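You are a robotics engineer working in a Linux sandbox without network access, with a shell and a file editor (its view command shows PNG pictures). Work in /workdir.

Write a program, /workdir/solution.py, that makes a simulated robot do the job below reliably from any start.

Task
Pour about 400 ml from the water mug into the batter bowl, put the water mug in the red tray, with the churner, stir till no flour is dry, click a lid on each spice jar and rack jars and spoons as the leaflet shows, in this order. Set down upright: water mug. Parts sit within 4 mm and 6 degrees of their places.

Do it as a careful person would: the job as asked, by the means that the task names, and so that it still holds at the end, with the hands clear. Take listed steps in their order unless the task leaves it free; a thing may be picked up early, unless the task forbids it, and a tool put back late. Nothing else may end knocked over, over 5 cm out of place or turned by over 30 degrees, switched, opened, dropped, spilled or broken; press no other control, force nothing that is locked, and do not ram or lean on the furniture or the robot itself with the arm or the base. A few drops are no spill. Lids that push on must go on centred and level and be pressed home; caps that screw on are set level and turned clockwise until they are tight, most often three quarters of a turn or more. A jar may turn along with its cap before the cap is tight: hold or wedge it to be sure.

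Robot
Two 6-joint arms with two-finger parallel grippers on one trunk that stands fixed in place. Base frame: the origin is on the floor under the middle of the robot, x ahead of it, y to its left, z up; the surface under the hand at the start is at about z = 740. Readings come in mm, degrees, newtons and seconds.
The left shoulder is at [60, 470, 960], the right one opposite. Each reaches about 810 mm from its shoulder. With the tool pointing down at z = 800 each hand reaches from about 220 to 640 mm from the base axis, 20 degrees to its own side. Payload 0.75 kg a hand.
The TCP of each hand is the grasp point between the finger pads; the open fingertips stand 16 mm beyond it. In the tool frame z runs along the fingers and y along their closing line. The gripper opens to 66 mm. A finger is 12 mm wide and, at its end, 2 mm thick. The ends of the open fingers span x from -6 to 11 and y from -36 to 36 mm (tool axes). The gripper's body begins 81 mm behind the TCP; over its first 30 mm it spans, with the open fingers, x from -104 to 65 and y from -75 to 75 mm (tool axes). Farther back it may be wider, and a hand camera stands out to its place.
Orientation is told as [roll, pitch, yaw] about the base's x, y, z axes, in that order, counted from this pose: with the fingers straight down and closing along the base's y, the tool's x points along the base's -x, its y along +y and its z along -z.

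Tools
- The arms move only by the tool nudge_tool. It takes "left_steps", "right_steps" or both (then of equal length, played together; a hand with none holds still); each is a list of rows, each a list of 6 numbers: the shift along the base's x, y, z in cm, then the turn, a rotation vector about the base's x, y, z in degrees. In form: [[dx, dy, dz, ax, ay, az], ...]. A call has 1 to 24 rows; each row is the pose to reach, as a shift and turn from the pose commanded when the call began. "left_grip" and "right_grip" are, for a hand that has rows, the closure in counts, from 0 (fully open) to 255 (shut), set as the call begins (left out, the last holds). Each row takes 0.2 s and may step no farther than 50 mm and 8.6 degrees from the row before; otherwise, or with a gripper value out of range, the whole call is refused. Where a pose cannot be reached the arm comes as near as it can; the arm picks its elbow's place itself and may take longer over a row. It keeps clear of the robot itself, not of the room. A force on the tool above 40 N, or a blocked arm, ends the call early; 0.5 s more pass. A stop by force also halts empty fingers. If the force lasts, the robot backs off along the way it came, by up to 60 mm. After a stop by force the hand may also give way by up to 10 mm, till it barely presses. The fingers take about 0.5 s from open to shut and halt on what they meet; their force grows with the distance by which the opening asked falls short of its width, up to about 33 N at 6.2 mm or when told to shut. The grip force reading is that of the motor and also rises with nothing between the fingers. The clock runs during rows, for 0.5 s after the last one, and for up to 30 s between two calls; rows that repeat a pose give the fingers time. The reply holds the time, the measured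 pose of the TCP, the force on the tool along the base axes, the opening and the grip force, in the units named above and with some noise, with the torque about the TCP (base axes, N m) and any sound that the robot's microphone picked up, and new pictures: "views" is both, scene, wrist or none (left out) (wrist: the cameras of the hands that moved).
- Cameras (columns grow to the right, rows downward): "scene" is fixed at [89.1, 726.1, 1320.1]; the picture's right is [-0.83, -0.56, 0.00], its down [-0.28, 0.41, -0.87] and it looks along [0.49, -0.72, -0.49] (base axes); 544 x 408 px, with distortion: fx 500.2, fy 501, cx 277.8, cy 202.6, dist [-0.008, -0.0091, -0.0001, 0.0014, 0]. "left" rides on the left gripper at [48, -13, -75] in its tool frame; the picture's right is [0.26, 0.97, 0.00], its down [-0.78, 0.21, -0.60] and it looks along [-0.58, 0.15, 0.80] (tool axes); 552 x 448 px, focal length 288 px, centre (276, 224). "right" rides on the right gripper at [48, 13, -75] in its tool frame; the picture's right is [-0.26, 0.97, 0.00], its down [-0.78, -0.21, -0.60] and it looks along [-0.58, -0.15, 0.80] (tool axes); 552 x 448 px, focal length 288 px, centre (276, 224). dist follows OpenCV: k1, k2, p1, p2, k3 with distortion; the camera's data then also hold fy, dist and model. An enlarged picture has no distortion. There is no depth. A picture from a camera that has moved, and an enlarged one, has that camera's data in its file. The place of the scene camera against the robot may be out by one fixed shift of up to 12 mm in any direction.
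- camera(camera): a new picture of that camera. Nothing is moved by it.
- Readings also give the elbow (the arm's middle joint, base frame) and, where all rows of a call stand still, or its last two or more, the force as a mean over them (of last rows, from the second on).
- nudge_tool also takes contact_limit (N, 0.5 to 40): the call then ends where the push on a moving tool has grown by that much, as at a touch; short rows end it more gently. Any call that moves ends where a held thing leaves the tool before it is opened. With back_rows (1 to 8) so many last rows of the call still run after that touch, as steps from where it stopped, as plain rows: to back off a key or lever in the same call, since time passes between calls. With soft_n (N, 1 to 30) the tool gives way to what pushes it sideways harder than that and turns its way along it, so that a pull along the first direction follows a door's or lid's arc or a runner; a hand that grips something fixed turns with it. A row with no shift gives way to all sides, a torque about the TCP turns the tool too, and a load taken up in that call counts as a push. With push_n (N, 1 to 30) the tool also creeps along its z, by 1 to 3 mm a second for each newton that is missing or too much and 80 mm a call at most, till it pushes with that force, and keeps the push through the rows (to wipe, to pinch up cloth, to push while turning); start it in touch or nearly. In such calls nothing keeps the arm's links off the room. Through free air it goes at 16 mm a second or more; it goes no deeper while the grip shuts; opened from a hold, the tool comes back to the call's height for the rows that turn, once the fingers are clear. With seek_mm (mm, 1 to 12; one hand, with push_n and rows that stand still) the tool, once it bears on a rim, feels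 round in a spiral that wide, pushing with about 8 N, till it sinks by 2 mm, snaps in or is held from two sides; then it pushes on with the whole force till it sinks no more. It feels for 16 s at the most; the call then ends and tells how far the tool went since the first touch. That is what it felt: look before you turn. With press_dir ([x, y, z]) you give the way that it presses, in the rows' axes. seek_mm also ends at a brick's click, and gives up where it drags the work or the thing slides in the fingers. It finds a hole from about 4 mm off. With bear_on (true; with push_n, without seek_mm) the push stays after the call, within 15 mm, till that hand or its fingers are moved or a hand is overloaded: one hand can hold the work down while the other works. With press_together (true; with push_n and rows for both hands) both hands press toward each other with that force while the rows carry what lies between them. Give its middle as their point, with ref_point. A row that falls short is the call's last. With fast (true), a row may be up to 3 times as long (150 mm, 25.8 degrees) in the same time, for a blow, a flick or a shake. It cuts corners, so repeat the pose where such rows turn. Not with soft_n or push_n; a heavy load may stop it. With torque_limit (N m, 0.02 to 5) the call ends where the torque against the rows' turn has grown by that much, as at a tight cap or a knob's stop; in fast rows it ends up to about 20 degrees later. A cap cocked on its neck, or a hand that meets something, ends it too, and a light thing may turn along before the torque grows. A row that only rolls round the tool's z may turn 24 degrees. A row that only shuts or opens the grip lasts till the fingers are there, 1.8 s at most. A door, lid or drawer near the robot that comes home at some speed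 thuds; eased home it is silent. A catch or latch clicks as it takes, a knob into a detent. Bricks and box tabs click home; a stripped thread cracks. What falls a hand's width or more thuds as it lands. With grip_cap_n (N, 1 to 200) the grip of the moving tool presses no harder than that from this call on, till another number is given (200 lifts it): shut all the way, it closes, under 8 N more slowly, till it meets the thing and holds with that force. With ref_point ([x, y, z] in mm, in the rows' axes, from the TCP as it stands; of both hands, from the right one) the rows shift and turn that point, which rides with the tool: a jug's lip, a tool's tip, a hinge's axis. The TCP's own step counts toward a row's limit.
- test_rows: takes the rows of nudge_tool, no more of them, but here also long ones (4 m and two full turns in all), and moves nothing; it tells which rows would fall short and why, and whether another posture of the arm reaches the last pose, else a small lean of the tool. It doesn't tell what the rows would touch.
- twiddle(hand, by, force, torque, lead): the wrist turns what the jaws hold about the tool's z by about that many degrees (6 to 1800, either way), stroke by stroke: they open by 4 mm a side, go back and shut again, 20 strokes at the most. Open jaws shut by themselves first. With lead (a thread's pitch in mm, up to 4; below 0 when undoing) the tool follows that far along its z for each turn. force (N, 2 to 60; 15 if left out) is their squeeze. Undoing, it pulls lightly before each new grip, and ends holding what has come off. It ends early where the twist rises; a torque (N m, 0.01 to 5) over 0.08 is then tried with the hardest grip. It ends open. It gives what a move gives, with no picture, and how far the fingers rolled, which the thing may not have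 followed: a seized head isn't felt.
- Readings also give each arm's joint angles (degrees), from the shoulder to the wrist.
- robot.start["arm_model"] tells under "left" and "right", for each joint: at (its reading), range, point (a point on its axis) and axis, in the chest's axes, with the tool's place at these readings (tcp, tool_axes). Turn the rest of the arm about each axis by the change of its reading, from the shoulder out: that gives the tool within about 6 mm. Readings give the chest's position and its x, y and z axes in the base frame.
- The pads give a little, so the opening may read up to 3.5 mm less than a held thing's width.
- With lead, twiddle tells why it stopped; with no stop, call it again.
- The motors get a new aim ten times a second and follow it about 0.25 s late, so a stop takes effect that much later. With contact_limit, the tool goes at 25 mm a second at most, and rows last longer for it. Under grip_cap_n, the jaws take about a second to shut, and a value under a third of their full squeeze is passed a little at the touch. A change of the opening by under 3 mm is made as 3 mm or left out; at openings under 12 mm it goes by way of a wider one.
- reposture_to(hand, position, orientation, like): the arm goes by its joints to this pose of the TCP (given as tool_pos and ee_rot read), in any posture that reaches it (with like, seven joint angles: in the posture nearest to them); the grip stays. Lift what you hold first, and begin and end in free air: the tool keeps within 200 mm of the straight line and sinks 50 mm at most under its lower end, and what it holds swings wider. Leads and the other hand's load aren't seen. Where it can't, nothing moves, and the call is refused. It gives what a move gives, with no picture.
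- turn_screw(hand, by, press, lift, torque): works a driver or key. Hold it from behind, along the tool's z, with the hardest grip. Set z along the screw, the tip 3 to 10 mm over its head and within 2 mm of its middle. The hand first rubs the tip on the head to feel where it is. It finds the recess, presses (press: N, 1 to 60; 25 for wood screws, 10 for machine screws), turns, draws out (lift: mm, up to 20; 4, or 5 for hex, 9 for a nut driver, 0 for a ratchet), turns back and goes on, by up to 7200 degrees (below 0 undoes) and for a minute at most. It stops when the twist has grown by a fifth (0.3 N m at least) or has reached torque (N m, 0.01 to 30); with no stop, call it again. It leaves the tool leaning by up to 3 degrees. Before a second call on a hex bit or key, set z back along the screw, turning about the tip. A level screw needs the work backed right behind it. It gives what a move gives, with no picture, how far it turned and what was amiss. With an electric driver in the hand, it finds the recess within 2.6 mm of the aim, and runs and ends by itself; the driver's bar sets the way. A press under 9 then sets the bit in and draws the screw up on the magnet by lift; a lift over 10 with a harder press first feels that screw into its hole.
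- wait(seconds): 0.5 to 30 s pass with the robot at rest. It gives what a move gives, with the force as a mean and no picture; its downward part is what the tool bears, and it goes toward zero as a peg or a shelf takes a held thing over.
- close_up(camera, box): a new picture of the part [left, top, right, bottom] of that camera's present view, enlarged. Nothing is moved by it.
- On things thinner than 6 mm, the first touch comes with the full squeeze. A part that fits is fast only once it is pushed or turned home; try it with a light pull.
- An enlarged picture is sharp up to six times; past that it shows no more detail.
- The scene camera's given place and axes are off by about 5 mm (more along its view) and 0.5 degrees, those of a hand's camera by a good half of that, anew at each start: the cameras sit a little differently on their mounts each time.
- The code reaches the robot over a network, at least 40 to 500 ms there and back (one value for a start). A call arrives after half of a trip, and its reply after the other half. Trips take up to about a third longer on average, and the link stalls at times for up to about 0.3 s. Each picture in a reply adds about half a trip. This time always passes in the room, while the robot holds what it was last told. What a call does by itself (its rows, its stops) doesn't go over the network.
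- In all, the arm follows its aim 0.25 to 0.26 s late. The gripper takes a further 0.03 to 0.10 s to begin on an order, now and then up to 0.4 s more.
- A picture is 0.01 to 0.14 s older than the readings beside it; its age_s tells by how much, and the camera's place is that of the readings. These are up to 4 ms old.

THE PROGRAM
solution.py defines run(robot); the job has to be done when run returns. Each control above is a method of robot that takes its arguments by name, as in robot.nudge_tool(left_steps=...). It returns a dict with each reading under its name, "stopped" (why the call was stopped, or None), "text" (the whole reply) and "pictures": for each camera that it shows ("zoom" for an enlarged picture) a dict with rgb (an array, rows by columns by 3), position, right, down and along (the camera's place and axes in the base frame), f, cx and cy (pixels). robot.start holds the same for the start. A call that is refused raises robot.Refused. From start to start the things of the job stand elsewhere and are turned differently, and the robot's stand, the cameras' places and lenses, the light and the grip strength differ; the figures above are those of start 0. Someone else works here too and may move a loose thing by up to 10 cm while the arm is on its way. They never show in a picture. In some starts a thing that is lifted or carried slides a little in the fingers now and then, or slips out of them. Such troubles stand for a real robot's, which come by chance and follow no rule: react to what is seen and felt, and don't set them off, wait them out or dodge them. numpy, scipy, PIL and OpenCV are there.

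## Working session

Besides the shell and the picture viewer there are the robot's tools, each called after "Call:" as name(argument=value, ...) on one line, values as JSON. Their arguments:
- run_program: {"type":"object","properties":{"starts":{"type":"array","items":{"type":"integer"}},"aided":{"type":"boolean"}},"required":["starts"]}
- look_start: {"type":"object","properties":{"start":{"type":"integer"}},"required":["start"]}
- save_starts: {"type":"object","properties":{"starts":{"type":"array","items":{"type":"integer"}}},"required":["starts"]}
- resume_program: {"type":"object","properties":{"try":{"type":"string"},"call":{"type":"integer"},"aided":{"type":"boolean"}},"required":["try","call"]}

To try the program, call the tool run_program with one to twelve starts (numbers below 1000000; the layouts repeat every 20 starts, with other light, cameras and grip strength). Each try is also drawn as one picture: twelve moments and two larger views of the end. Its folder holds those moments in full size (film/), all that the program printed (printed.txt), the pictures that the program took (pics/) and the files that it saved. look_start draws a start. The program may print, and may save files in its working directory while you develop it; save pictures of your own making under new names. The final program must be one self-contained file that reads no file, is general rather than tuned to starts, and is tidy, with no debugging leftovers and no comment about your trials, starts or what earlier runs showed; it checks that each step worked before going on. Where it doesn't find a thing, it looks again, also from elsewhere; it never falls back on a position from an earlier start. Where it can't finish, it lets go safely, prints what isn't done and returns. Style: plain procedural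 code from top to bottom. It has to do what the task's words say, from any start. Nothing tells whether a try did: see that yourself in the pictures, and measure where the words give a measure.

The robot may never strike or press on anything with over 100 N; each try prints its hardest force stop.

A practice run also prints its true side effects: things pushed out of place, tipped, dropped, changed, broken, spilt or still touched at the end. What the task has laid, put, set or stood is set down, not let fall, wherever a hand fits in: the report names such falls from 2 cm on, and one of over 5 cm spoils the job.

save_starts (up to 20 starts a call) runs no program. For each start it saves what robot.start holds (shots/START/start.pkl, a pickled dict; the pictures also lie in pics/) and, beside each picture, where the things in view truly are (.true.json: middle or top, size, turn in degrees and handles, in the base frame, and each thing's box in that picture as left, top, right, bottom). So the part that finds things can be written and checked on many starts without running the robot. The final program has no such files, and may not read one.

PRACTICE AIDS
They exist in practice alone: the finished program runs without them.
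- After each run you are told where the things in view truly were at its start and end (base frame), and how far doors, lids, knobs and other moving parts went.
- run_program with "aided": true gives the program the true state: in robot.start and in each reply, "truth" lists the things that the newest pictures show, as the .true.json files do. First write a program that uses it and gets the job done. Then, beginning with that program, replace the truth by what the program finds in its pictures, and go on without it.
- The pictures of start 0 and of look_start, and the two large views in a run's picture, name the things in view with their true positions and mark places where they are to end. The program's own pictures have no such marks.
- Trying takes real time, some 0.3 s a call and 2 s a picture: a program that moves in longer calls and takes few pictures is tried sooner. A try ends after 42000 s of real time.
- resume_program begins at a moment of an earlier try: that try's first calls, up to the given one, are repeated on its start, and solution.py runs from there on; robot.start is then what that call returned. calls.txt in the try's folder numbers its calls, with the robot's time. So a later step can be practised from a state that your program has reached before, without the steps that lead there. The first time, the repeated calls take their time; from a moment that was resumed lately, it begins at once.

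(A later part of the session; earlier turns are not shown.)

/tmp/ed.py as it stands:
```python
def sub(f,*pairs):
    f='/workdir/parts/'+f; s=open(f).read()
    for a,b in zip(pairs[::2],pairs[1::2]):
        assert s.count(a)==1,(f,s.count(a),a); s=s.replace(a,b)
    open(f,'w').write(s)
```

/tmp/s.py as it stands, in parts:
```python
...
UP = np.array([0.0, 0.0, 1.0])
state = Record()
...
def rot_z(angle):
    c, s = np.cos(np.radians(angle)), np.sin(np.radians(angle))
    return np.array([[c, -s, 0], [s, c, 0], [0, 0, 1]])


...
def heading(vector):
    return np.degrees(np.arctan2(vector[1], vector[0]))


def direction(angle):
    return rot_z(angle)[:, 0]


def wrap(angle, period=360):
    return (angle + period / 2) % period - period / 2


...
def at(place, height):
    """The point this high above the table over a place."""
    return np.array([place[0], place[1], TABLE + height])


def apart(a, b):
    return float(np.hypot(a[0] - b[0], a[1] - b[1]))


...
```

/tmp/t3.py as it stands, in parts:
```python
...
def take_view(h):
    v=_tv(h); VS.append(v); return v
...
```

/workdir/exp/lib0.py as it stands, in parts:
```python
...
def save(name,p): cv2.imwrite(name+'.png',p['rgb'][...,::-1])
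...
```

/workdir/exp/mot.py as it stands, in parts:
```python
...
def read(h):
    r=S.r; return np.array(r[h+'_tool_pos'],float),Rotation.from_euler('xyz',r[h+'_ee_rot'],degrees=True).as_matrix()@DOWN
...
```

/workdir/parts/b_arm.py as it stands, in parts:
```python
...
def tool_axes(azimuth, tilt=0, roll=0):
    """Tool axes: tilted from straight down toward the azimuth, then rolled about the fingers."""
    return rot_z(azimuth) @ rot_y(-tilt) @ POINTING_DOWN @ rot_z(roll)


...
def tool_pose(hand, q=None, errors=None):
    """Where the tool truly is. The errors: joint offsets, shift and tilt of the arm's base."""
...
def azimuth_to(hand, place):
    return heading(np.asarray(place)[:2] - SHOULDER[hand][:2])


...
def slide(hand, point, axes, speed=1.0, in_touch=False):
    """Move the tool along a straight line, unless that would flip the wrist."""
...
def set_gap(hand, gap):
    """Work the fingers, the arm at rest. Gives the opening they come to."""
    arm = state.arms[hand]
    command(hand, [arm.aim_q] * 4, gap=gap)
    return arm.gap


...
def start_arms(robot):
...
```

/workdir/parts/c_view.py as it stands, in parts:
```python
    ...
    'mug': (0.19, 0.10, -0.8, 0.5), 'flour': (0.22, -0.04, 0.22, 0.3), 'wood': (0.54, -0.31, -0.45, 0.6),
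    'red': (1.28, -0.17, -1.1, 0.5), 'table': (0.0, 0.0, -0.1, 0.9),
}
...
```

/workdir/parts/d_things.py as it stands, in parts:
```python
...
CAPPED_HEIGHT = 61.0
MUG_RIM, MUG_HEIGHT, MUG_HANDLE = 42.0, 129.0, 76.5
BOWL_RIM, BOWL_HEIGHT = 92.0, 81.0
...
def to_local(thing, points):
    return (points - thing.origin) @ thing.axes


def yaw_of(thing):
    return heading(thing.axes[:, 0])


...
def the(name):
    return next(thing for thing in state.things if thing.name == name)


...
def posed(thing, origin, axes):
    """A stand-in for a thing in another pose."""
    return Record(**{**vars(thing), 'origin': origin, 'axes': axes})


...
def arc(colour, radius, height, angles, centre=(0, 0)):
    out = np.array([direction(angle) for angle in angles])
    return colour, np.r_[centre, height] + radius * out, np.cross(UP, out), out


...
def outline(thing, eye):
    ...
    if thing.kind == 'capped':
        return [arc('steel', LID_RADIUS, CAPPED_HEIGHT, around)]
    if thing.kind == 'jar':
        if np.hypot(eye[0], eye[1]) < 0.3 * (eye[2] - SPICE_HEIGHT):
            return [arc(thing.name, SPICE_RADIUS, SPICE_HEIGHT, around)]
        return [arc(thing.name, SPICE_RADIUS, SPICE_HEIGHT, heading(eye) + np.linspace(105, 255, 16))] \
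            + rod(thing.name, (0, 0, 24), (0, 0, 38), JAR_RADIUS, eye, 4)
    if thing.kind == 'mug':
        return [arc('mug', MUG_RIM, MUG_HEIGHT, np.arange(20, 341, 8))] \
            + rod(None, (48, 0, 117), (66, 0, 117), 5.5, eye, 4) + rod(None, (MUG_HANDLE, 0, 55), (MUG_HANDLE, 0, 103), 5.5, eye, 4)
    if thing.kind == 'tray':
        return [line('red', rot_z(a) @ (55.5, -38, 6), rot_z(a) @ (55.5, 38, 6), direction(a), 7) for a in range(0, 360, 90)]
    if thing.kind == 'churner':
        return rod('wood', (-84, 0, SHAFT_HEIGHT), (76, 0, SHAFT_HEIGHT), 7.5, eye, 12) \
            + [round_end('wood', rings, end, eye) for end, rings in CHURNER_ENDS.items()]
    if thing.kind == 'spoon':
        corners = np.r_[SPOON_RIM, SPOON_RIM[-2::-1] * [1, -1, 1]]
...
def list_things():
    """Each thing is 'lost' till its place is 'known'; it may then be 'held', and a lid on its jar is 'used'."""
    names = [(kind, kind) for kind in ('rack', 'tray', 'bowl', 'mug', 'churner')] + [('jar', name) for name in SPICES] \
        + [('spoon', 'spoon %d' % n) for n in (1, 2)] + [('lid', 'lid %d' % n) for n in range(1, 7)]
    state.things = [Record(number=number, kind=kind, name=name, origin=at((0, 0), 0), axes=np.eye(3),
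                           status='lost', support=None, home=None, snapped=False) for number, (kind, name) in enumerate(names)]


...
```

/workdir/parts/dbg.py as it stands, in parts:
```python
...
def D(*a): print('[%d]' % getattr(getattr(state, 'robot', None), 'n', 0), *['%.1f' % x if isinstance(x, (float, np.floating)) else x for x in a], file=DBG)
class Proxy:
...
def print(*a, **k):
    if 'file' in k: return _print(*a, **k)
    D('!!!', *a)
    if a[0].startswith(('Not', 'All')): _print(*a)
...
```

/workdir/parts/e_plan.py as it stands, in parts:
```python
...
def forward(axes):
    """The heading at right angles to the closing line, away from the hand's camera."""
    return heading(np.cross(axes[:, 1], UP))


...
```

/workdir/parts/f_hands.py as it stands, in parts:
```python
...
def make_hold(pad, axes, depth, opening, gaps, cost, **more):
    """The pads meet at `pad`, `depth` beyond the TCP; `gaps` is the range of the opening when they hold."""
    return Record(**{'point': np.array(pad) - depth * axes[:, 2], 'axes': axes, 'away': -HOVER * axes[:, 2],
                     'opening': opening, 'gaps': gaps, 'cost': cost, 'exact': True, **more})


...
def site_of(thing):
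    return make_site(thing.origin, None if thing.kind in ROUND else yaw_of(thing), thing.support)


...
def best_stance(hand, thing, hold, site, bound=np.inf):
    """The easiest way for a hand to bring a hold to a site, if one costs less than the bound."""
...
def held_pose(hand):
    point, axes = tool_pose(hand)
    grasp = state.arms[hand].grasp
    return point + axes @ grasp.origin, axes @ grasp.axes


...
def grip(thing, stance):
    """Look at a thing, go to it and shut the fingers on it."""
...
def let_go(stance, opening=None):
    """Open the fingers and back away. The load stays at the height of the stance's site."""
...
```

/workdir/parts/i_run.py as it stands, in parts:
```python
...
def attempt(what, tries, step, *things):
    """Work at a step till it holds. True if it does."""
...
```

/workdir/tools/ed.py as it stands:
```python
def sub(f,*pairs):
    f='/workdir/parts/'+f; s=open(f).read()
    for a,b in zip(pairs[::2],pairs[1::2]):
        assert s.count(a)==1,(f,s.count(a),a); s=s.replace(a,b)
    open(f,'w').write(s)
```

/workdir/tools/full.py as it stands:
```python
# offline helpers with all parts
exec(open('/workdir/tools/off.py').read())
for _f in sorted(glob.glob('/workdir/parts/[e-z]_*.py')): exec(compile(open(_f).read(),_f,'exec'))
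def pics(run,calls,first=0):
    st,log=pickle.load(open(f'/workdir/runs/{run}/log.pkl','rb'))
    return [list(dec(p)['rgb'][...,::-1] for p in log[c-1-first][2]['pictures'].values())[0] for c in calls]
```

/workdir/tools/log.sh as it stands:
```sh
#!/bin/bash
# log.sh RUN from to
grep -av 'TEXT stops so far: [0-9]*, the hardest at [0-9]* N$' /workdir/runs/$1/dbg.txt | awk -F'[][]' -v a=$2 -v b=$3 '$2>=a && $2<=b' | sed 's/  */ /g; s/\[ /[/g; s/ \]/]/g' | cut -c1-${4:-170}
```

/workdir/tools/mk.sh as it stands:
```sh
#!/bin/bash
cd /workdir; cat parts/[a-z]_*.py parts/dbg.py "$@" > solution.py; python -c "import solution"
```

```bash
cd /workdir
python - <<'E'
exec(open('tools/ed.py').read())
sub('c_view.py',"    'red': (1.28, -0.17, -1.1, 0.5),","    'rim': (0.19, 0.11, -0.3, 1.3), 'red': (1.28, -0.17, -1.1, 0.5),")
sub('d_things.py',"[arc('mug', MUG_RIM, MUG_HEIGHT,","[arc('rim', MUG_RIM, MUG_HEIGHT,","MUG_RIM, MUG_HEIGHT, MUG_HANDLE = 42.0,","MUG_RIM, MUG_HEIGHT, MUG_HANDLE = 42.3,")
E
cat > exp/e21.py <<'E'
SWITCH = open('/workdir/dev_switch').read()
def truth_of(w, near):
    T = [t for t in state.robot.truth if w in t['name'] and 'centre' in t]
    return min(T, key=lambda t: apart(t['centre'], near)) if T else None
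def mug_trial(phi, depth, c, regrip):
    mug = the('mug'); C = []; shift = c + (depth + 16 * np.cos(np.radians(phi))) * np.tan(np.radians(phi))
    for side, aside in product((1, -1), (*range(-115, -24, 5), *range(25, 116, 5))):
        lip = rot_z(aside + 180); pad = lip @ [-39, -side * (16 * np.sin(np.radians(phi)) - shift), MUG_HEIGHT - depth]
        hold = make_hold(pad, lip @ tool_axes(90 * side, phi), 0, 30, (1.2, 14), 0, away=55 * UP, lip=lip, side=side)
        sw = abs(wrap(yaw_of(mug) + forward(hold.axes) - azimuth_to('left', mug.origin)))
        s = sw < 30 and best_stance('left', mug, hold, site_of(mug))
        if s: C.append((s.cost + sw / 10 + np.random.rand() * 1.5, s))
    if not C: D('MUG', phi, depth, c, 'no stance'); return
    s = min(C, key=lambda c: c[0])[1]; t0 = time.time(); grip(mug, s); arm = state.arms['left']; g0 = g1 = arm.gap; p, a = tool_pose('left'); was = mug.origin, mug.axes
    off = to_local(posed(mug, mug.origin, mug.axes @ s.hold.lip), p) - s.hold.lip.T @ s.hold.point
    if regrip: set_gap('left', g0 + 6); g1 = set_gap('left', 0)
    slide('left', p + 32 * UP, a, .5); take_view('left'); t2 = truth_of('mug', p); o, ax = held_pose('left'); g2 = arm.gap
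    slide('left', p + 8 * UP, a, .5, True); slide('left', p - 3 * UP, a, .3, True); set_gap('left', arm.gap + 5); let_go(s); take_view('left'); t3 = truth_of('mug', p)
    D('MUG', phi, depth, c, regrip, 'side', s.hold.side, 'gap', g0, g1, g2, 'tilt', t2['tilt'], 'z', t2['foot_top_z'], o[2], 'yaw', yaw_of(posed(mug, *was)), t2['yaw'], t3['yaw'], 'off', off, 'aside', heading(s.hold.lip[:, 0]), 'real', time.time() - t0)
    mug.axes = rot_z(t3['yaw']); mug.origin = at(np.array(t3['centre']) - 20.5 * direction(t3['yaw']), 0)
def main(robot):
    robot = Proxy(robot); state.leaflet, state.water, state.poured, state.troubled, state.undone = None, None, 0.0, False, []
    start_arms(robot); list_things(); attempt('find', 1, survey)
    np.random.seed(int(abs(the('mug').origin[0]) * 1000) % 100000)
    V = [(30, 8, 0), (30, 8, 3), (30, 8, 6), (30, 8, -3), (24, 7, 0), (24, 7, 4), (36, 9, 0), (36, 9, 4), (18, 6, 0)]
    for k in np.r_[np.random.permutation(9), np.random.permutation(9)]:
        attempt('mug', 2, mug_trial, *V[k], int(np.random.rand() < .4))
E
tools/mk.sh exp/e21.py
```

```text
(no output)
```

Call:
run_program(starts=[1,2,3,4,5,7,8,9], aided=true)

```text
start 1: the program ran to its end; ended at 594 s after 374 calls; force stops 0; side effects: none; picture: runs/020_start1/film.png
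truly, at the start (base frame, mm): water mug middle [451.0, 331.0, 805.0], turned -158.0 degrees; batter bowl middle [584.0, 63.0, 780.0], turned -92.0 degrees; mug tray top [622.0, 251.0, 745.0], turned -107.0 degrees; churner middle [450.0, 113.0, 756.0], turned 2.0 degrees; teak spice rack middle [629.0, -243.0, 754.0], turned -91.0 degrees; turmeric jar middle [485.0, -251.0, 769.0], turned 86.0 degrees; chilli jar middle [295.0, 39.0, 769.0], turned 12.0 degrees; mustard jar middle [509.0, -318.0, 769.0], turned 88.0 degrees; salt jar middle [402.0, -280.0, 769.0], turned 46.0 degrees; cumin jar middle [661.0, -519.0, 769.0], turned 92.0 degrees; coriander jar middle [280.0, -264.0, 769.0], turned -162.0 degrees; tasting spoon middle [423.0, -582.0, 758.0], turned 151.0 degrees; tasting spoon middle [570.0, -505.0, 758.0], turned -96.0 degrees; steel jar lid middle [317.0, -43.0, 747.0], turned 149.0 degrees; steel jar lid middle [463.0, -86.0, 747.0], turned 103.0 degrees; steel jar lid middle [490.0, -165.0, 747.0], turned 172.0 degrees
truly, at the end (base frame, mm): water mug middle [541.0, 279.0, 805.0], turned -172.0 degrees; batter bowl middle [584.0, 63.0, 780.0], turned -92.0 degrees; churner middle [450.0, 113.0, 756.0], turned 2.0 degrees; teak spice rack middle [629.0, -243.0, 754.0], turned -91.0 degrees; turmeric jar middle [485.0, -251.0, 769.0], turned 86.0 degrees; chilli jar middle [295.0, 39.0, 769.0], turned 12.0 degrees; mustard jar middle [509.0, -318.0, 769.0], turned 88.0 degrees; salt jar middle [402.0, -280.0, 769.0], turned 46.0 degrees; cumin jar middle [661.0, -519.0, 769.0], turned 92.0 degrees; tasting spoon middle [423.0, -582.0, 758.0], turned 151.0 degrees; tasting spoon middle [570.0, -505.0, 758.0], turned -96.0 degrees; steel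 jar lid middle [317.0, -43.0, 747.0], turned 149.0 degrees; steel jar lid middle [463.0, -86.0, 747.0], turned 103.0 degrees; steel jar lid middle [490.0, -165.0, 747.0], turned 172.0 degrees; steel jar lid middle [445.0, -468.0, 747.0], turned 68.0 degrees; steel jar lid middle [392.0, -165.0, 747.0], turned -117.0 degrees

start 2: the program ran to its end; ended at 1008 s after 460 calls; force stops 0; side effects: something was spilt; picture: runs/020_start2/film.png
truly, at the start (base frame, mm): water mug middle [475.0, 293.0, 805.0], turned -175.0 degrees; batter bowl middle [630.0, 55.0, 780.0], turned -90.0 degrees; mug tray top [641.0, 250.0, 745.0], turned -66.0 degrees; churner middle [455.0, 106.0, 756.0], turned -2.0 degrees; teak spice rack middle [703.0, -225.0, 754.0], turned -88.0 degrees; turmeric jar middle [391.0, -20.0, 769.0], turned -102.0 degrees; chilli jar middle [367.0, 143.0, 769.0], turned -148.0 degrees; mustard jar middle [311.0, -187.0, 769.0], turned 9.0 degrees; salt jar middle [564.0, -271.0, 769.0], turned 11.0 degrees; cumin jar middle [738.0, -559.0, 769.0], turned 167.0 degrees; coriander jar middle [519.0, 190.0, 769.0], turned -74.0 degrees; tasting spoon middle [385.0, -357.0, 758.0], turned -171.0 degrees; tasting spoon middle [599.0, -542.0, 758.0], turned -91.0 degrees; steel jar lid middle [544.0, -81.0, 747.0], turned 103.0 degrees; steel jar lid middle [567.0, -168.0, 747.0], turned 97.0 degrees; steel jar lid middle [551.0, -387.0, 747.0], turned -78.0 degrees
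truly, at the end (base frame, mm): water mug middle [542.0, 242.0, 806.0], turned -148.0 degrees; batter bowl middle [630.0, 55.0, 780.0], turned -90.0 degrees; churner middle [455.0, 106.0, 756.0], turned -2.0 degrees; teak spice rack middle [703.0, -225.0, 754.0], turned -88.0 degrees; turmeric jar middle [391.0, -20.0, 769.0], turned -102.0 degrees; chilli jar middle [367.0, 143.0, 769.0], turned -148.0 degrees; mustard jar middle [311.0, -187.0, 769.0], turned 9.0 degrees; salt jar middle [564.0, -271.0, 769.0], turned 11.0 degrees; cumin jar middle [738.0, -559.0, 769.0], turned 167.0 degrees; coriander jar middle [519.0, 190.0, 769.0], turned -74.0 degrees; tasting spoon middle [385.0, -357.0, 758.0], turned -171.0 degrees; tasting spoon middle [599.0, -542.0, 758.0], turned -91.0 degrees; steel jar lid middle [544.0, -81.0, 747.0], turned 103.0 degrees; steel jar lid middle [567.0, -168.0, 747.0], turned 97.0 degrees; steel jar lid middle [551.0, -387.0, 747.0], turned -78.0 degrees; steel jar lid middle [269.0, -400.0, 747.0], turned -148.0 degrees

start 3: the program ran to its end; ended at 660 s after 391 calls; force stops 0; side effects: none; picture: runs/020_start3/film.png
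truly, at the start (base frame, mm): water mug middle [497.0, 390.0, 805.0], turned 115.0 degrees; batter bowl middle [637.0, 202.0, 780.0], turned -176.0 degrees; mug tray top [751.0, 380.0, 745.0], turned -88.0 degrees; churner middle [405.0, 246.0, 756.0], turned -1.0 degrees; teak spice rack middle [632.0, -89.0, 754.0], turned -88.0 degrees; turmeric jar middle [507.0, -93.0, 769.0], turned -70.0 degrees; chilli jar middle [489.0, 117.0, 769.0], turned 177.0 degrees; mustard jar middle [451.0, -18.0, 769.0], turned -175.0 degrees; salt jar middle [339.0, 31.0, 769.0], turned 99.0 degrees; cumin jar middle [512.0, -167.0, 769.0], turned 18.0 degrees; coriander jar middle [330.0, 194.0, 769.0], turned -17.0 degrees; tasting spoon middle [695.0, -349.0, 758.0], turned -98.0 degrees; tasting spoon middle [605.0, -343.0, 758.0], turned -109.0 degrees; steel jar lid middle [424.0, 55.0, 747.0], turned -92.0 degrees; steel jar lid middle [306.0, -225.0, 747.0], turned 17.0 degrees; steel jar lid middle [235.0, 54.0, 747.0], turned -147.0 degrees
truly, at the end (base frame, mm): water mug middle [651.0, 351.0, 807.0], turned 156.0 degrees; batter bowl middle [637.0, 202.0, 780.0], turned -176.0 degrees; churner middle [405.0, 246.0, 756.0], turned -1.0 degrees; teak spice rack middle [632.0, -89.0, 754.0], turned -88.0 degrees; turmeric jar middle [507.0, -93.0, 769.0], turned -70.0 degrees; chilli jar middle [489.0, 117.0, 769.0], turned 177.0 degrees; mustard jar middle [451.0, -18.0, 769.0], turned -175.0 degrees; salt jar middle [339.0, 31.0, 769.0], turned 99.0 degrees; cumin jar middle [512.0, -167.0, 769.0], turned 18.0 degrees; coriander jar middle [330.0, 194.0, 769.0], turned -17.0 degrees; tasting spoon middle [695.0, -349.0, 758.0], turned -98.0 degrees; tasting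 spoon middle [605.0, -343.0, 758.0], turned -109.0 degrees; steel jar lid middle [424.0, 55.0, 747.0], turned -92.0 degrees; steel jar lid middle [306.0, -225.0, 747.0], turned 17.0 degrees; steel jar lid middle [235.0, 54.0, 747.0], turned -147.0 degrees; steel jar lid middle [330.0, -360.0, 747.0], turned -146.0 degrees

start 4: the program ran to its end; ended at 679 s after 364 calls; force stops 0; side effects: none; picture: runs/020_start4/film.png
truly, at the start (base frame, mm): water mug middle [464.0, 339.0, 805.0], turned -172.0 degrees; batter bowl middle [553.0, 109.0, 780.0], turned -87.0 degrees; mug tray top [667.0, 327.0, 745.0], turned -80.0 degrees; churner middle [405.0, 146.0, 756.0], turned -1.0 degrees; teak spice rack middle [637.0, -169.0, 754.0], turned -94.0 degrees; turmeric jar middle [486.0, -285.0, 769.0], turned -118.0 degrees; chilli jar middle [405.0, -283.0, 769.0], turned -146.0 degrees; mustard jar middle [436.0, -365.0, 769.0], turned -110.0 degrees; salt jar middle [500.0, -155.0, 769.0], turned -151.0 degrees; cumin jar middle [364.0, -516.0, 769.0], turned -37.0 degrees; coriander jar middle [418.0, -106.0, 769.0], turned 131.0 degrees; tasting spoon middle [651.0, -429.0, 758.0], turned -92.0 degrees; tasting spoon middle [573.0, -434.0, 758.0], turned -84.0 degrees; steel jar lid middle [413.0, -9.0, 747.0], turned -88.0 degrees; steel jar lid middle [241.0, -202.0, 747.0], turned -165.0 degrees; steel jar lid middle [302.0, 69.0, 747.0], turned 28.0 degrees
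truly, at the end (base frame, mm): water mug middle [655.0, 294.0, 807.0], turned -165.0 degrees; batter bowl middle [553.0, 109.0, 780.0], turned -87.0 degrees; mug tray top [762.0, 329.0, 745.0], turned -78.0 degrees; churner middle [405.0, 146.0, 756.0], turned -1.0 degrees; teak spice rack middle [637.0, -169.0, 754.0], turned -94.0 degrees; turmeric jar middle [486.0, -285.0, 769.0], turned -118.0 degrees; chilli jar middle [405.0, -283.0, 769.0], turned -146.0 degrees; mustard jar middle [436.0, -365.0, 769.0], turned -110.0 degrees; salt jar middle [500.0, -155.0, 769.0], turned -151.0 degrees; cumin jar middle [364.0, -516.0, 769.0], turned -37.0 degrees; coriander jar middle [418.0, -106.0, 769.0], turned 131.0 degrees; tasting spoon middle [651.0, -429.0, 758.0], turned -92.0 degrees; tasting spoon middle [573.0, -434.0, 758.0], turned -84.0 degrees; steel jar lid middle [413.0, -9.0, 747.0], turned -88.0 degrees; steel jar lid middle [241.0, -202.0, 747.0], turned -165.0 degrees; steel jar lid middle [302.0, 69.0, 747.0], turned 28.0 degrees

start 5: the program ran to its end; ended at 734 s after 389 calls; force stops 0; side effects: spilled 6 ml or g; something was spilt; picture: runs/020_start5/film.png
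truly, at the start (base frame, mm): water mug middle [495.0, 242.0, 805.0], turned 120.0 degrees; batter bowl middle [606.0, 53.0, 780.0], turned -94.0 degrees; mug tray top [710.0, 269.0, 745.0], turned -73.0 degrees; churner middle [365.0, 122.0, 756.0], turned 10.0 degrees; teak spice rack middle [643.0, -245.0, 754.0], turned -95.0 degrees; turmeric jar middle [600.0, -589.0, 769.0], turned -16.0 degrees; chilli jar middle [284.0, -298.0, 769.0], turned -68.0 degrees; mustard jar middle [603.0, -459.0, 769.0], turned -147.0 degrees; salt jar middle [512.0, -202.0, 769.0], turned 125.0 degrees; cumin jar middle [418.0, -146.0, 769.0], turned 14.0 degrees; coriander jar middle [500.0, -359.0, 769.0], turned 64.0 degrees; tasting spoon middle [691.0, -562.0, 758.0], turned -100.0 degrees; tasting spoon middle [501.0, -629.0, 758.0], turned -134.0 degrees; steel jar lid middle [299.0, -66.0, 747.0], turned -103.0 degrees; steel jar lid middle [382.0, -309.0, 747.0], turned -5.0 degrees; steel jar lid middle [436.0, -219.0, 747.0], turned -102.0 degrees
truly, at the end (base frame, mm): water mug middle [636.0, 170.0, 805.0], turned 153.0 degrees; batter bowl middle [608.0, 37.0, 780.0], turned -98.0 degrees; mug tray top [710.0, 270.0, 745.0], turned -73.0 degrees; churner middle [365.0, 122.0, 756.0], turned 10.0 degrees; teak spice rack middle [643.0, -245.0, 754.0], turned -95.0 degrees; turmeric jar middle [600.0, -589.0, 769.0], turned -16.0 degrees; chilli jar middle [284.0, -298.0, 769.0], turned -68.0 degrees; mustard jar middle [603.0, -459.0, 769.0], turned -147.0 degrees; salt jar middle [512.0, -202.0, 769.0], turned 125.0 degrees; cumin jar middle [418.0, -146.0, 769.0], turned 14.0 degrees; coriander jar middle [500.0, -359.0, 769.0], turned 64.0 degrees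; tasting spoon middle [691.0, -562.0, 758.0], turned -100.0 degrees; tasting spoon middle [501.0, -629.0, 758.0], turned -134.0 degrees; steel jar lid middle [299.0, -66.0, 747.0], turned -103.0 degrees; steel jar lid middle [382.0, -309.0, 747.0], turned -5.0 degrees; steel jar lid middle [436.0, -219.0, 747.0], turned -102.0 degrees

start 7: the program ran to its end; ended at 677 s after 392 calls; force stops 0; side effects: something was spilt; picture: runs/020_start7/film.png
truly, at the start (base frame, mm): water mug middle [501.0, 367.0, 805.0], turned -84.0 degrees; batter bowl middle [604.0, 107.0, 780.0], turned -98.0 degrees; mug tray top [691.0, 313.0, 745.0], turned -87.0 degrees; churner middle [383.0, 139.0, 756.0], turned 4.0 degrees; teak spice rack middle [620.0, -179.0, 754.0], turned -90.0 degrees; turmeric jar middle [484.0, -315.0, 769.0], turned 178.0 degrees; chilli jar middle [445.0, -83.0, 769.0], turned -78.0 degrees; mustard jar middle [518.0, -385.0, 769.0], turned 163.0 degrees; salt jar middle [612.0, -394.0, 769.0], turned -70.0 degrees; cumin jar middle [279.0, -38.0, 769.0], turned 77.0 degrees; coriander jar middle [312.0, 42.0, 769.0], turned -66.0 degrees; tasting spoon middle [651.0, -507.0, 758.0], turned -16.0 degrees; tasting spoon middle [481.0, -516.0, 758.0], turned -145.0 degrees; steel jar lid middle [306.0, -124.0, 747.0], turned -106.0 degrees; steel jar lid middle [481.0, -177.0, 747.0], turned -127.0 degrees; steel jar lid middle [302.0, -212.0, 747.0], turned 1.0 degrees
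truly, at the end (base frame, mm): water mug middle [623.0, 304.0, 805.0], turned -172.0 degrees; batter bowl middle [604.0, 107.0, 780.0], turned -98.0 degrees; mug tray top [742.0, 301.0, 745.0], turned -88.0 degrees; churner middle [383.0, 139.0, 756.0], turned 4.0 degrees; teak spice rack middle [620.0, -179.0, 754.0], turned -90.0 degrees; turmeric jar middle [484.0, -315.0, 769.0], turned 178.0 degrees; chilli jar middle [445.0, -83.0, 769.0], turned -78.0 degrees; mustard jar middle [518.0, -385.0, 769.0], turned 163.0 degrees; salt jar middle [612.0, -394.0, 769.0], turned -70.0 degrees; cumin jar middle [279.0, -38.0, 769.0], turned 77.0 degrees; coriander jar middle [312.0, 42.0, 769.0], turned -66.0 degrees; tasting spoon middle [651.0, -507.0, 758.0], turned -16.0 degrees; tasting spoon middle [481.0, -516.0, 758.0], turned -145.0 degrees; steel jar lid middle [306.0, -124.0, 747.0], turned -106.0 degrees; steel jar lid middle [481.0, -177.0, 747.0], turned -127.0 degrees; steel jar lid middle [302.0, -212.0, 747.0], turned 1.0 degrees

start 8: the program ran to its end; ended at 687 s after 387 calls; force stops 0; side effects: none; picture: runs/020_start8/film.png
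truly, at the start (base frame, mm): water mug middle [506.0, 306.0, 805.0], turned -77.0 degrees; batter bowl middle [578.0, 101.0, 780.0], turned -93.0 degrees; mug tray top [721.0, 303.0, 745.0], turned -82.0 degrees; churner middle [401.0, 161.0, 756.0], turned 2.0 degrees; teak spice rack middle [642.0, -174.0, 754.0], turned -91.0 degrees; turmeric jar middle [454.0, -194.0, 769.0], turned -19.0 degrees; chilli jar middle [340.0, 178.0, 769.0], turned -170.0 degrees; mustard jar middle [764.0, -499.0, 769.0], turned 57.0 degrees; salt jar middle [314.0, 67.0, 769.0], turned -67.0 degrees; cumin jar middle [334.0, -221.0, 769.0], turned 47.0 degrees; coriander jar middle [420.0, -115.0, 769.0], turned -136.0 degrees; tasting spoon middle [593.0, -433.0, 758.0], turned 147.0 degrees; tasting spoon middle [489.0, -489.0, 758.0], turned 95.0 degrees; steel jar lid middle [512.0, -111.0, 747.0], turned -56.0 degrees; steel jar lid middle [332.0, -63.0, 747.0], turned -64.0 degrees; steel jar lid middle [249.0, -77.0, 747.0], turned 59.0 degrees
truly, at the end (base frame, mm): water mug middle [568.0, 184.0, 805.0], turned -108.0 degrees; batter bowl middle [610.0, 54.0, 780.0], turned -100.0 degrees; mug tray top [721.0, 303.0, 745.0], turned -82.0 degrees; churner middle [401.0, 161.0, 756.0], turned 2.0 degrees; teak spice rack middle [643.0, -175.0, 754.0], turned -91.0 degrees; turmeric jar middle [454.0, -194.0, 769.0], turned -19.0 degrees; chilli jar middle [340.0, 178.0, 769.0], turned -170.0 degrees; mustard jar middle [764.0, -499.0, 769.0], turned 57.0 degrees; salt jar middle [314.0, 67.0, 769.0], turned -67.0 degrees; cumin jar middle [334.0, -221.0, 769.0], turned 47.0 degrees; coriander jar middle [420.0, -115.0, 769.0], turned -136.0 degrees; tasting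 spoon middle [593.0, -433.0, 758.0], turned 147.0 degrees; tasting spoon middle [489.0, -489.0, 758.0], turned 95.0 degrees; steel jar lid middle [512.0, -111.0, 747.0], turned -56.0 degrees; steel jar lid middle [332.0, -63.0, 747.0], turned -64.0 degrees; steel jar lid middle [249.0, -77.0, 747.0], turned 59.0 degrees

start 9: the program ran to its end; ended at 614 s after 383 calls; force stops 0; side effects: none; picture: runs/020_start9/film.png
truly, at the start (base frame, mm): water mug middle [494.0, 290.0, 805.0], turned 113.0 degrees; batter bowl middle [582.0, 108.0, 780.0], turned -90.0 degrees; mug tray top [723.0, 315.0, 745.0], turned -95.0 degrees; churner middle [398.0, 190.0, 756.0], turned -2.0 degrees; teak spice rack middle [634.0, -180.0, 754.0], turned -88.0 degrees; turmeric jar middle [260.0, -265.0, 769.0], turned -128.0 degrees; chilli jar middle [517.0, -42.0, 769.0], turned -82.0 degrees; mustard jar middle [367.0, -490.0, 769.0], turned 174.0 degrees; salt jar middle [505.0, -230.0, 769.0], turned 99.0 degrees; cumin jar middle [458.0, -298.0, 769.0], turned 88.0 degrees; coriander jar middle [324.0, -10.0, 769.0], turned -67.0 degrees; tasting spoon middle [739.0, -470.0, 758.0], turned -132.0 degrees; tasting spoon middle [588.0, -436.0, 758.0], turned -77.0 degrees; steel jar lid middle [411.0, -128.0, 747.0], turned 83.0 degrees; steel jar lid middle [507.0, -119.0, 747.0], turned -99.0 degrees; steel jar lid middle [374.0, -358.0, 747.0], turned 52.0 degrees
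truly, at the end (base frame, mm): water mug middle [587.0, 254.0, 805.0], turned 128.0 degrees; batter bowl middle [585.0, 101.0, 780.0], turned -94.0 degrees; mug tray top [723.0, 315.0, 745.0], turned -95.0 degrees; churner middle [398.0, 190.0, 756.0], turned -2.0 degrees; teak spice rack middle [634.0, -180.0, 754.0], turned -88.0 degrees; turmeric jar middle [260.0, -265.0, 769.0], turned -128.0 degrees; chilli jar middle [517.0, -42.0, 769.0], turned -82.0 degrees; mustard jar middle [367.0, -490.0, 769.0], turned 174.0 degrees; salt jar middle [505.0, -230.0, 769.0], turned 99.0 degrees; cumin jar middle [458.0, -298.0, 769.0], turned 88.0 degrees; coriander jar middle [324.0, -10.0, 769.0], turned -67.0 degrees; tasting spoon middle [739.0, -470.0, 758.0], turned -132.0 degrees; tasting spoon middle [588.0, -436.0, 758.0], turned -77.0 degrees; steel jar lid middle [411.0, -128.0, 747.0], turned 83.0 degrees; steel jar lid middle [507.0, -119.0, 747.0], turned -99.0 degrees; steel jar lid middle [374.0, -358.0, 747.0], turned 52.0 degrees
```

```bash
cd /workdir; for s in 1 2 3 4 5 7 8 9; do grep -a '\] MUG\|!!!' runs/020_start$s/dbg.txt | sed 's/  */ /g; s/\.0\b//g; s/side //; s/MUG //; s/\[ /[/g' | cut -c1-150 > /tmp/m$s.txt; done; cat /tmp/m1.txt; echo; cat /tmp/m5.txt; python - <<'E'
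import re,glob,collections,numpy as np
R=collections.defaultdict(list)
for s in (1,2,3,4,5,7,8,9):
    for l in open(f'/tmp/m{s}.txt'):
        m=re.match(r'\[\d+\] (\d+) (\d+) (-?\d+) (\d) (-?1) gap (\S+) (\S+) (\S+) tilt (\d+)',l)
        if m: R[m.group(1,2,3)].append((int(m.group(9)),int(m.group(4))))
for k in sorted(R): print(k,sorted(t for t,g in R[k] if not g),'regrip',sorted(t for t,g in R[k] if g))
E
```

```text
[74] 30 8 3 1 -1 gap 5.3 5.3 5 tilt 4 z [759, 897] 764 yaw -157.4 -166 -169 off [3.2 -0. -0.3] aside -135 real 87
[90] 18 6 0 0 1 gap 3.6 3.6 3 tilt 3 z [759, 894] 764.4 yaw -172.1 -170 -171 off [0.6 0.4 0. ] aside 65 real 30.7
[106] 30 8 0 0 -1 gap 4.6 4.6 4 tilt 4 z [758, 898] 764.8 yaw -173.5 -174 -176 off [2. -0.2 0.3] aside -120 real 65.8
[122] 30 8 6 0 -1 gap 5.6 5.6 4.6 tilt 4 z [756, 895] 763.2 yaw 178.4 173 174 off [3.3 -0.4 0.3] aside -115 real 114.6
[141] 30 8 -3 0 1 gap 5 5 5 tilt 3 z [760, 893] 762.6 yaw 173.3 174 176 off [0.7 -0.1 0.5] aside 75 real 79
[157] 24 7 4 0 -1 gap 5.6 5.6 4.6 tilt 5 z [757, 899] 763.6 yaw 167 167 167 off [3.9 -0.2 1.8] aside -105 real 90.4
[176] 36 9 4 1 -1 gap 4.6 5 4.6 tilt 4 z [760, 895] 764.6 yaw 161.9 160 164 off [3.5 -0.3 0.1] aside -100 real 110.2
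[196] 24 7 0 1 -1 gap 5 5 4.6 tilt 4 z [760, 896] 764.1 yaw 157.4 163 163 off [1.4 0.1 -0.8] aside -95 real 83.7
[214] 36 9 0 1 1 gap 4.6 5 4.3 tilt 3 z [758, 894] 762.9 yaw 155.7 170 171 off [1.3 0.4 1.2] aside 85 real 136.4
[231] 30 8 -3 0 1 gap 5 5 4.6 tilt 3 z [761, 894] 764.7 yaw 163.3 171 172 off [1.3 0.4 0.6] aside 80 real 27.7
[247] 30 8 0 0 1 gap 5 5 5 tilt 3 z [760, 894] 763.9 yaw 171.3 177 179 off [2.3 0.8 -0.3] aside 80 real 70.8
[267] 30 8 6 1 -1 gap 4.3 4.6 4 tilt 4 z [757, 893] 762.8 yaw 173.9 165 164 off [2.7 -0.1 0.3] aside -105 real 133.1
[283] 18 6 0 0 1 gap 5.3 5.3 4.3 tilt 4 z [760, 895] 764.9 yaw 156.4 162 163 off [0. -0.9 -0.7] aside 85 real 54
[300] 24 7 4 0 1 gap 4.6 4.6 4.6 tilt 4 z [762, 900] 764.8 yaw 156.6 174 174 off [4.7 0.8 2.6] aside 90 real 79.1
[319] 36 9 0 1 -1 gap 5.6 5.9 5.3 tilt 3 z [759, 894] 763.6 yaw 172.2 168 166 off [3.2 -0.1 0. ] aside -105 real 83.3
[335] 30 8 3 0 1 gap 5.3 5.3 5 tilt 3 z [758, 894] 761.8 yaw 165.8 176 177 off [4.2 0.7 0. ] aside 85 real 106.1
[356] 36 9 4 0 1 gap 5.9 5.9 5.6 tilt 3 z [754, 891] 760.5 yaw 172.8 -169 -167 off [4.4 2.4 1.8] aside 70 real 156.4
[374] 24 7 0 1 -1 gap 5 5 4.6 tilt 3 z [758, 894] 762.7 yaw -172.9 -171 -172 off [2.2 -1.1 0. ] aside -125 real 89.8

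[71] 36 9 4 0 1 gap 6.1 6.1 5 tilt 6 z [749, 894] 759.5 yaw 118.2 142 130 off [6. 1.4 1.3] aside 125 real 234.5
[92] 18 6 0 0 -1 gap 3.1 3.1 3.1 tilt 4 z [759, 894] 761.4 yaw 131.8 128 128 off [3.9 -0.5 2. ] aside -70 real 110.2
[111] 30 8 0 0 1 gap 5.2 5.2 4.8 tilt 2 z [760, 892] 761.6 yaw 129.6 138 139 off [3.8 0.6 0.3] aside 110 real 76.5
[129] 24 7 0 1 -1 gap 4.3 4.3 4.2 tilt 3 z [759, 893] 762.2 yaw 143.2 135 134 off [3.2 -0.5 -0. ] aside -80 real 61.4
[150] 30 8 6 1 1 gap 4 4.2 4 tilt 3 z [758, 894] 761.1 yaw 136.1 144 145 off [3.5 -0. 1.7] aside 105 real 114.1
[166] 30 8 3 0 1 gap 5 5 4.3 tilt 10 z [744, 897] 760.8 yaw 145 156 148 off [5.1 0.9 -0.1] aside 95 real 319.6
[184] 24 7 4 0 -1 gap 4.6 4.6 4.3 tilt 5 z [752, 891] 758.4 yaw 147.4 140 139 off [5.4 -1.2 1.5] aside -90 real 121.5
[204] 36 9 0 1 1 gap 6.1 5.8 3.1 tilt 8 z [738, 881] 772.9 yaw 139.3 159 152 off [4.1 -0.5 1.3] aside 110 real 188.2
[220] 30 8 -3 0 1 gap 4.3 4.3 4 tilt 4 z [751, 888] 756.6 yaw 152.1 151 152 off [1.3 -0.2 -0.2] aside 95 real 40.5
[238] 24 7 0 1 -1 gap 3.8 3.6 3.4 tilt 3 z [754, 891] 759.1 yaw 151.8 152 151 off [2.1 0.5 -0.6] aside -90 real 55.4
[258] 24 7 4 1 1 gap 5.4 5.1 4.5 tilt 4 z [745, 880] 748.7 yaw 152 163 164 off [2.6 -1.2 -1.5] aside 90 real 78.4
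[275] 30 8 -3 0 -1 gap 4.6 4.6 4.6 tilt 3 z [753, 890] 756.7 yaw 166.2 164 163 off [1.7 0.4 1.4] aside -100 real 76.8
[293] 30 8 6 1 -1 gap 4.3 4.2 4 tilt 3 z [741, 879] 746.3 yaw 163 154 154 off [5. -1. 0.3] aside -100 real 117.4
[313] 36 9 0 1 1 gap 6 5.2 5 tilt 3 z [742, 877] 746.1 yaw 154.7 155 156 off [3.3 1. 0.5] aside 90 real 118.1
[330] 36 9 4 0 -1 gap 5.8 5.8 5 tilt 4 z [740, 878] 745.1 yaw 157.4 138 136 off [2.5 0.6 3.1] aside -95 real 173.4
[355] 18 6 0 1 -1 gap 3.9 4.8 3.8 tilt 9 z [750, 891] 760.7 yaw 138.8 139 138 off [6.4 -1.9 8.2] aside -90 real 95
[373] 30 8 0 0 1 gap 4.2 4.2 4 tilt 4 z [745, 884] 750.3 yaw 139.2 143 145 off [2.1 0.9 1.5] aside 100 real 62.3
[389] 30 8 3 0 1 gap 4 4 4 tilt 3 z [750, 887] 753.1 yaw 145.3 150 153 off [4. -0.2 0.2] aside 100 real 68.1
('18', '6', '0') [3, 3, 4, 4, 4, 4, 4] regrip [3, 3, 4, 4, 4, 5, 9]
('24', '7', '0') [3, 3, 4, 4, 5] regrip [2, 3, 3, 3, 3, 4, 4, 4, 4]
('24', '7', '4') [3, 4, 4, 5, 5, 6, 12] regrip [2, 3, 3, 4, 4, 4, 5, 6]
('30', '8', '-3') [3, 3, 3, 3, 3, 3, 4, 4, 5, 5] regrip [2, 3, 3, 9]
('30', '8', '0') [2, 2, 3, 3, 4, 4, 5, 8] regrip [3, 3, 4, 4, 5, 6]
('30', '8', '3') [3, 3, 4, 4, 7, 10, 10] regrip [3, 3, 3, 4, 5, 5, 7]
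('30', '8', '6') [2, 3, 3, 4, 4, 5, 6] regrip [2, 2, 3, 3, 3, 4, 4, 4]
('36', '9', '0') [2, 3, 5, 5, 6, 7, 9, 11, 13] regrip [3, 3, 3, 3, 4, 8]
('36', '9', '4') [2, 2, 2, 2, 3, 3, 4, 4, 6, 7, 7, 10, 12] regrip [2, 4]
```

```bash
cd /workdir; python - <<'E'
import re,glob,collections,numpy as np
rows=[]
for s in (1,2,3,4,5,7,8,9):
    for l in open(f'/tmp/m{s}.txt'):
        n=[float(x) for x in re.findall(r'-?\d+\.?\d*',l)]
        if 'gap' in l and len(n)==22: rows.append([s]+n)
        elif '!!!' in l: print(s,l.strip())
A=np.array(rows); np.save('/tmp/A.npy',A)
# s call phi depth c regrip side g0 g1 g2 tilt zf zt zo yaw0 yaw1 yaw2 offx offy offz aside real
np.set_printoptions(suppress=True,linewidth=200,precision=1)
tw=(A[:,15]-A[:,14]+180)%360-180
for r,t in zip(A,tw):
    if r[10]>=6: print(r[[0,1,2,4,5,6,7,8,9,10]],'tw',round(t*r[6]),'off',r[17:20],'z',r[13],'real',r[21])
E
head -3 /tmp/m2.txt | python -c "
import sys,re
for l in sys.stdin: print(len(re.findall(r'-?\d+\.?\d*',l)))"
```

```text
2 [108] !!! While trying to mug: the mug is not where it was.
2 [120] !!! While trying to mug: the mug is not where it was.
2 [134] !!! While trying to mug: the mug is not where it was.
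2 [146] !!! While trying to mug: the mug is not where it was.
2 [158] !!! While trying to mug: the mug is not where it was.
2 [170] !!! While trying to mug: the mug is not where it was.
2 [182] !!! While trying to mug: the mug is not where it was.
2 [194] !!! While trying to mug: the mug is not where it was.
2 [227] !!! While trying to mug: the mug is not where it was.
2 [240] !!! While trying to mug: the mug is not where it was.
2 [252] !!! While trying to mug: the mug is not where it was.
2 [264] !!! While trying to mug: the mug is not where it was.
2 [276] !!! While trying to mug: the mug is not where it was.
2 [288] !!! While trying to mug: the mug is not where it was.
2 [300] !!! While trying to mug: the mug is not where it was.
2 [312] !!! While trying to mug: the mug is not where it was.
2 [324] !!! While trying to mug: the mug is not where it was.
2 [336] !!! While trying to mug: the mug is not where it was.
2 [348] !!! While trying to mug: the mug is not where it was.
2 [360] !!! While trying to mug: the mug is not where it was.
2 [372] !!! While trying to mug: the mug is not where it was.
2 [384] !!! While trying to mug: the mug is not where it was.
2 [396] !!! While trying to mug: the mug is not where it was.
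2 [408] !!! While trying to mug: the mug is not where it was.
2 [420] !!! While trying to mug: the mug is not where it was.
2 [433] !!! While trying to mug: the mug is not where it was.
2 [445] !!! While trying to mug: the mug is not where it was.
2 [460] !!! While trying to mug: the mug is not where it was.
21
21
21Traceback (most recent call last):
  File "<stdin>", line 11, in <module>
IndexError: too many indices for array: array is 1-dimensional, but 2 were indexed
```

```bash
cd /workdir; python - <<'E'
import re,glob,collections,numpy as np
rows=[]
for s in (1,2,3,4,5,7,8,9):
    for l in open(f'/tmp/m{s}.txt'):
        n=[float(x) for x in re.findall(r'-?\d+\.?\d*',l)]
        if 'gap' in l and len(n)==21: rows.append([s]+n)
A=np.array(rows); np.save('/tmp/A.npy',A)
np.set_printoptions(suppress=True,linewidth=200,precision=1)
tw=(A[:,15]-A[:,14]+180)%360-180
for r,t in zip(A,tw):
    if r[10]>=6: print(r[[0,1,2,4,5,6,7,8,9,10]],'tw',round(t*r[6]),'off',r[17:20],'z',r[13],'real',r[21])
print(np.corrcoef(np.c_[A[:,10],A[:,[2,4,5,6,7,8,9,17,19]],tw*A[:,6]].T)[0].round(2)*100)
E
tools/log.sh 020_start2 90 125 200
```

```text
[ 2.  87.  36.   0.   0.   1.   6.4  6.4  4.8  6. ] tw 12 off [ 3.5 -0.4  0. ] z 761.7 real 153.1
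[  2.  103.   36.    4.    0.    1.    5.6   5.6   4.8  10. ] tw 14 off [5.  0.4 0.6] z 761.2 real 383.6
[  2.  219.   24.    4.    0.    1.    2.8   2.8   2.8  12. ] tw 26 off [ 1.8 -1.  -2.8] z 761.2 real 249.2
[  3.  277.   30.    0.    1.    1.    5.    5.3   4.6   6. ] tw 11 off [ 3.2  1.3 -0.4] z 761.3 real 194.3
[  3.  352.   36.    4.    0.   -1.    5.6   5.6   4.6  12. ] tw 13 off [4.1 0.3 0.2] z 759.1 real 315.1
[  3.  391.   36.    0.    0.    1.    5.3   5.3   4.6  11. ] tw 12 off [4.3 0.6 2.3] z 757.9 real 226.9
[ 4.  87.  30.   3.   0.   1.   5.6  5.6  4.4  7. ] tw 15 off [ 3.7  1.2 -0. ] z 763.1 real 197.8
[  4.  210.   36.    0.    0.    1.    6.2   6.2   4.8   9. ] tw 16 off [2.9 0.5 0.6] z 762.5 real 281.4
[  4.  260.   30.    0.    0.   -1.    5.    5.    4.6   8. ] tw -1 off [ 2.8  0.1 -0.4] z 761.2 real 181.1
[  4.  276.   30.    3.    0.   -1.    5.2   5.2   4.4  10. ] tw 7 off [ 4.9 -0.1  0.3] z 758.6 real 328.2
[  4.  314.   24.    4.    1.    1.    4.4   4.8   4.8   6. ] tw 16 off [5.3 1.9 5.7] z 758.1 real 157.7
[  4.  364.   36.    0.    0.    1.    5.8   5.8   4.4  13. ] tw 16 off [ 2.4  0.5 -0.5] z 758.3 real 220.5
[ 5.  71.  36.   4.   0.   1.   6.1  6.1  5.   6. ] tw 24 off [6.  1.4 1.3] z 759.5 real 234.5
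[  5.  166.   30.    3.    0.    1.    5.    5.    4.3  10. ] tw 11 off [ 5.1  0.9 -0.1] z 760.8 real 319.6
[  5.  204.   36.    0.    1.    1.    6.1   5.8   3.1   8. ] tw 20 off [ 4.1 -0.5  1.3] z 772.9 real 188.2
[  5.  355.   18.    0.    1.   -1.    3.9   4.8   3.8   9. ] tw 0 off [ 6.4 -1.9  8.2] z 760.7 real 95.0
[  7.  237.   24.    4.    0.   -1.    5.9   5.9   4.4   6. ] tw 1 off [ 3.3  0.5 -0.2] z 764.7 real 125.9
[  7.  392.   30.   -3.    1.   -1.    4.6   5.1   4.4   9. ] tw -1 off [ 3.2 -1.5  0.9] z 758.9 real 190.7
[ 8.  72.  36.   0.   0.  -1.   6.2  6.2  5.3  7. ] tw 7 off [ 2.1  1.  -0.7] z 762.3 real 137.1
[ 8.  90.  36.   4.   0.  -1.   6.2  6.2  5.2  7. ] tw 3 off [ 3.8 -1.   0.9] z 762.3 real 118.7
[  8.  146.   30.    6.    0.   -1.    4.7   4.7   5.    6. ] tw 3 off [0.5 0.1 0.4] z 762.7 real 83.4
[  8.  233.   36.    4.    0.   -1.    5.9   5.9   5.2   7. ] tw 8 off [ 4.7 -0.1  1.6] z 761.0 real 138.3
[  8.  387.   30.    3.    1.   -1.    5.6   4.6   4.    7. ] tw 12 off [-2.5 -1.8  4.4] z 750.7 real 184.2
[100.  14.   2. -19.   2.  23.  25.  -4.  11.  11.  16.]
[90] sight mug match 0.92 shown 0.86 [-2.1 -1.8 1.3] [-0. 0. 1.2] d 371.3
[90] seen mug [520.4 278.6] 174.6 TRUE [497.0, 280.0, 805.0] yaw 173.0 tilt 0 z [740.0, 869.0]
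[93] sight mug match 0.80 shown 0.35 [1.2 -1.1 1.] [0. 0. -0.] d 186.8
[95] gap 5.6 off [1.3 6.8 0.3] [0.8 -1.2 4.9]
[103] MUG 36 9 4 0 side 1 gap 5.6 5.6 4.8 tilt 10 z [744.0, 894.0] 761.2 yaw 174.6 -171.0 -169.0 off [5. 0.4 0.6] aside 75.0 real 383.6
[103] ===== mug sim 220.9 cpu 38.0
[103] GRIP mug l tilt30 sw-1 c0.0 r524
[106] sight mug match 0.46 shown 0.81 [9.8 -3.2 2.3] [0. 0. 1.1] d 341.5
[108] sight mug match 0.51 shown 0.68 [11.3 -3.1 2.3] [0. 0. 1.4] d 279.1
[108] !!! While trying to mug: the mug is not where it was.
[115] FIND 3 []
[115] GRIP mug l tilt30 sw-3 c0.0 r517
[118] sight mug match 0.55 shown 0.89 [2.6 -1.3 2.1] [0. 0. -1.] d 337.3
[120] sight mug match 0.53 shown 0.79 [4.2 -1.9 0.6] [-0. 0. -0.6] d 277.0
[120] !!! While trying to mug: the mug is not where it was.
[120] ===== mug sim 255.2 cpu 40.7
```

```bash
cd /workdir; sed -n 1,200p tools/off.py | head -40; sed -n 8,40p tools/full.py
```

```text
# offline helpers: exec this, then load(run)
import pickle,json,sys,glob,time
for _f in sorted(glob.glob('/workdir/parts/[a-c]_*.py'))+sorted(glob.glob('/workdir/parts/d_*.py')): exec(compile(open(_f).read(),_f,'exec'))
np.set_printoptions(precision=2, suppress=True, linewidth=200)
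def dec(p): return dict(p,rgb=cv2.imdecode(p['rgb'],1)) if p['rgb'].ndim<3 else p
class Fake:
    def __init__(s,st): s.start=st
    def reposture_to(s,**k): return s.start
def load(run,limit=999):
    st,log=pickle.load(open(f'/workdir/runs/{run}/log.pkl','rb')); start_arms(Fake(st)); state.views=[]; state.things=[]; state.table_colour={}
    truth={}
    for t in st.get('truth',[]): truth[(t['name'],tuple(t.get('centre',t.get('top'))))]=t
    for n,k,r in log:
        if 'left_tool_pos' in r: take_readings(r)
        for t in r.get('truth',[]): truth[(t['name'],tuple(t.get('centre',t.get('top'))))]=t
        if n=='camera' and k['camera']!='scene' and len(state.views)<limit: state.views.append(make_view(k['camera'],dec(r['pictures'][k['camera']])))
    state.log=log
    return list(truth.values())
def show(v,items=(),up=1,mask=False):
    im=np.clip(v.rgb,0,255); im=255*(im/255)**.8
    if mask: im=im+(1-v.free)[...,None]*[0,0,90]
    im=cv2.resize(np.clip(im,0,255).astype(np.uint8)[...,::-1],None,fx=up,fy=up,interpolation=cv2.INTER_CUBIC)
    for u,col,r in items:
        for x in u:
            if np.abs(x).max()<5000: cv2.circle(im,(int((x[0]*up-.5)*8),int((x[1]*up-.5)*8)),int(r*8),col,-1,cv2.LINE_AA,3)
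    return im
def sheet(ims,cols,name='view/a.png',s=1):
    H=max(i.shape[0] for i in ims); W=max(i.shape[1] for i in ims); o=np.zeros((-(-len(ims)//cols)*H,cols*W,3),np.uint8)
    for k,i in enumerate(ims): o[k//cols*H:k//cols*H+i.shape[0],k%cols*W:k%cols*W+i.shape[1]]=i
    cv2.imwrite('/workdir/'+name,cv2.resize(o,None,fx=s,fy=s,interpolation=cv2.INTER_AREA))
def ck(path):
    n,d=pickle.load(open('/workdir/runs/'+path+'.pkl','rb')); vars(state).update(d); return n
def logviews(run,calls=None,first=0):
    st,log=pickle.load(open(f'/workdir/runs/{run}/log.pkl','rb')); V={}
    for i,(n,k,r) in enumerate(log):
        if 'left_tool_pos' in r: take_readings(r)
        if calls is None or first+i+1 in calls:
            for h,p in (r.get('pictures') or {}).items():
                if h in SIDE: V[first+i+1]=make_view(h,dec(p))
    return V
```

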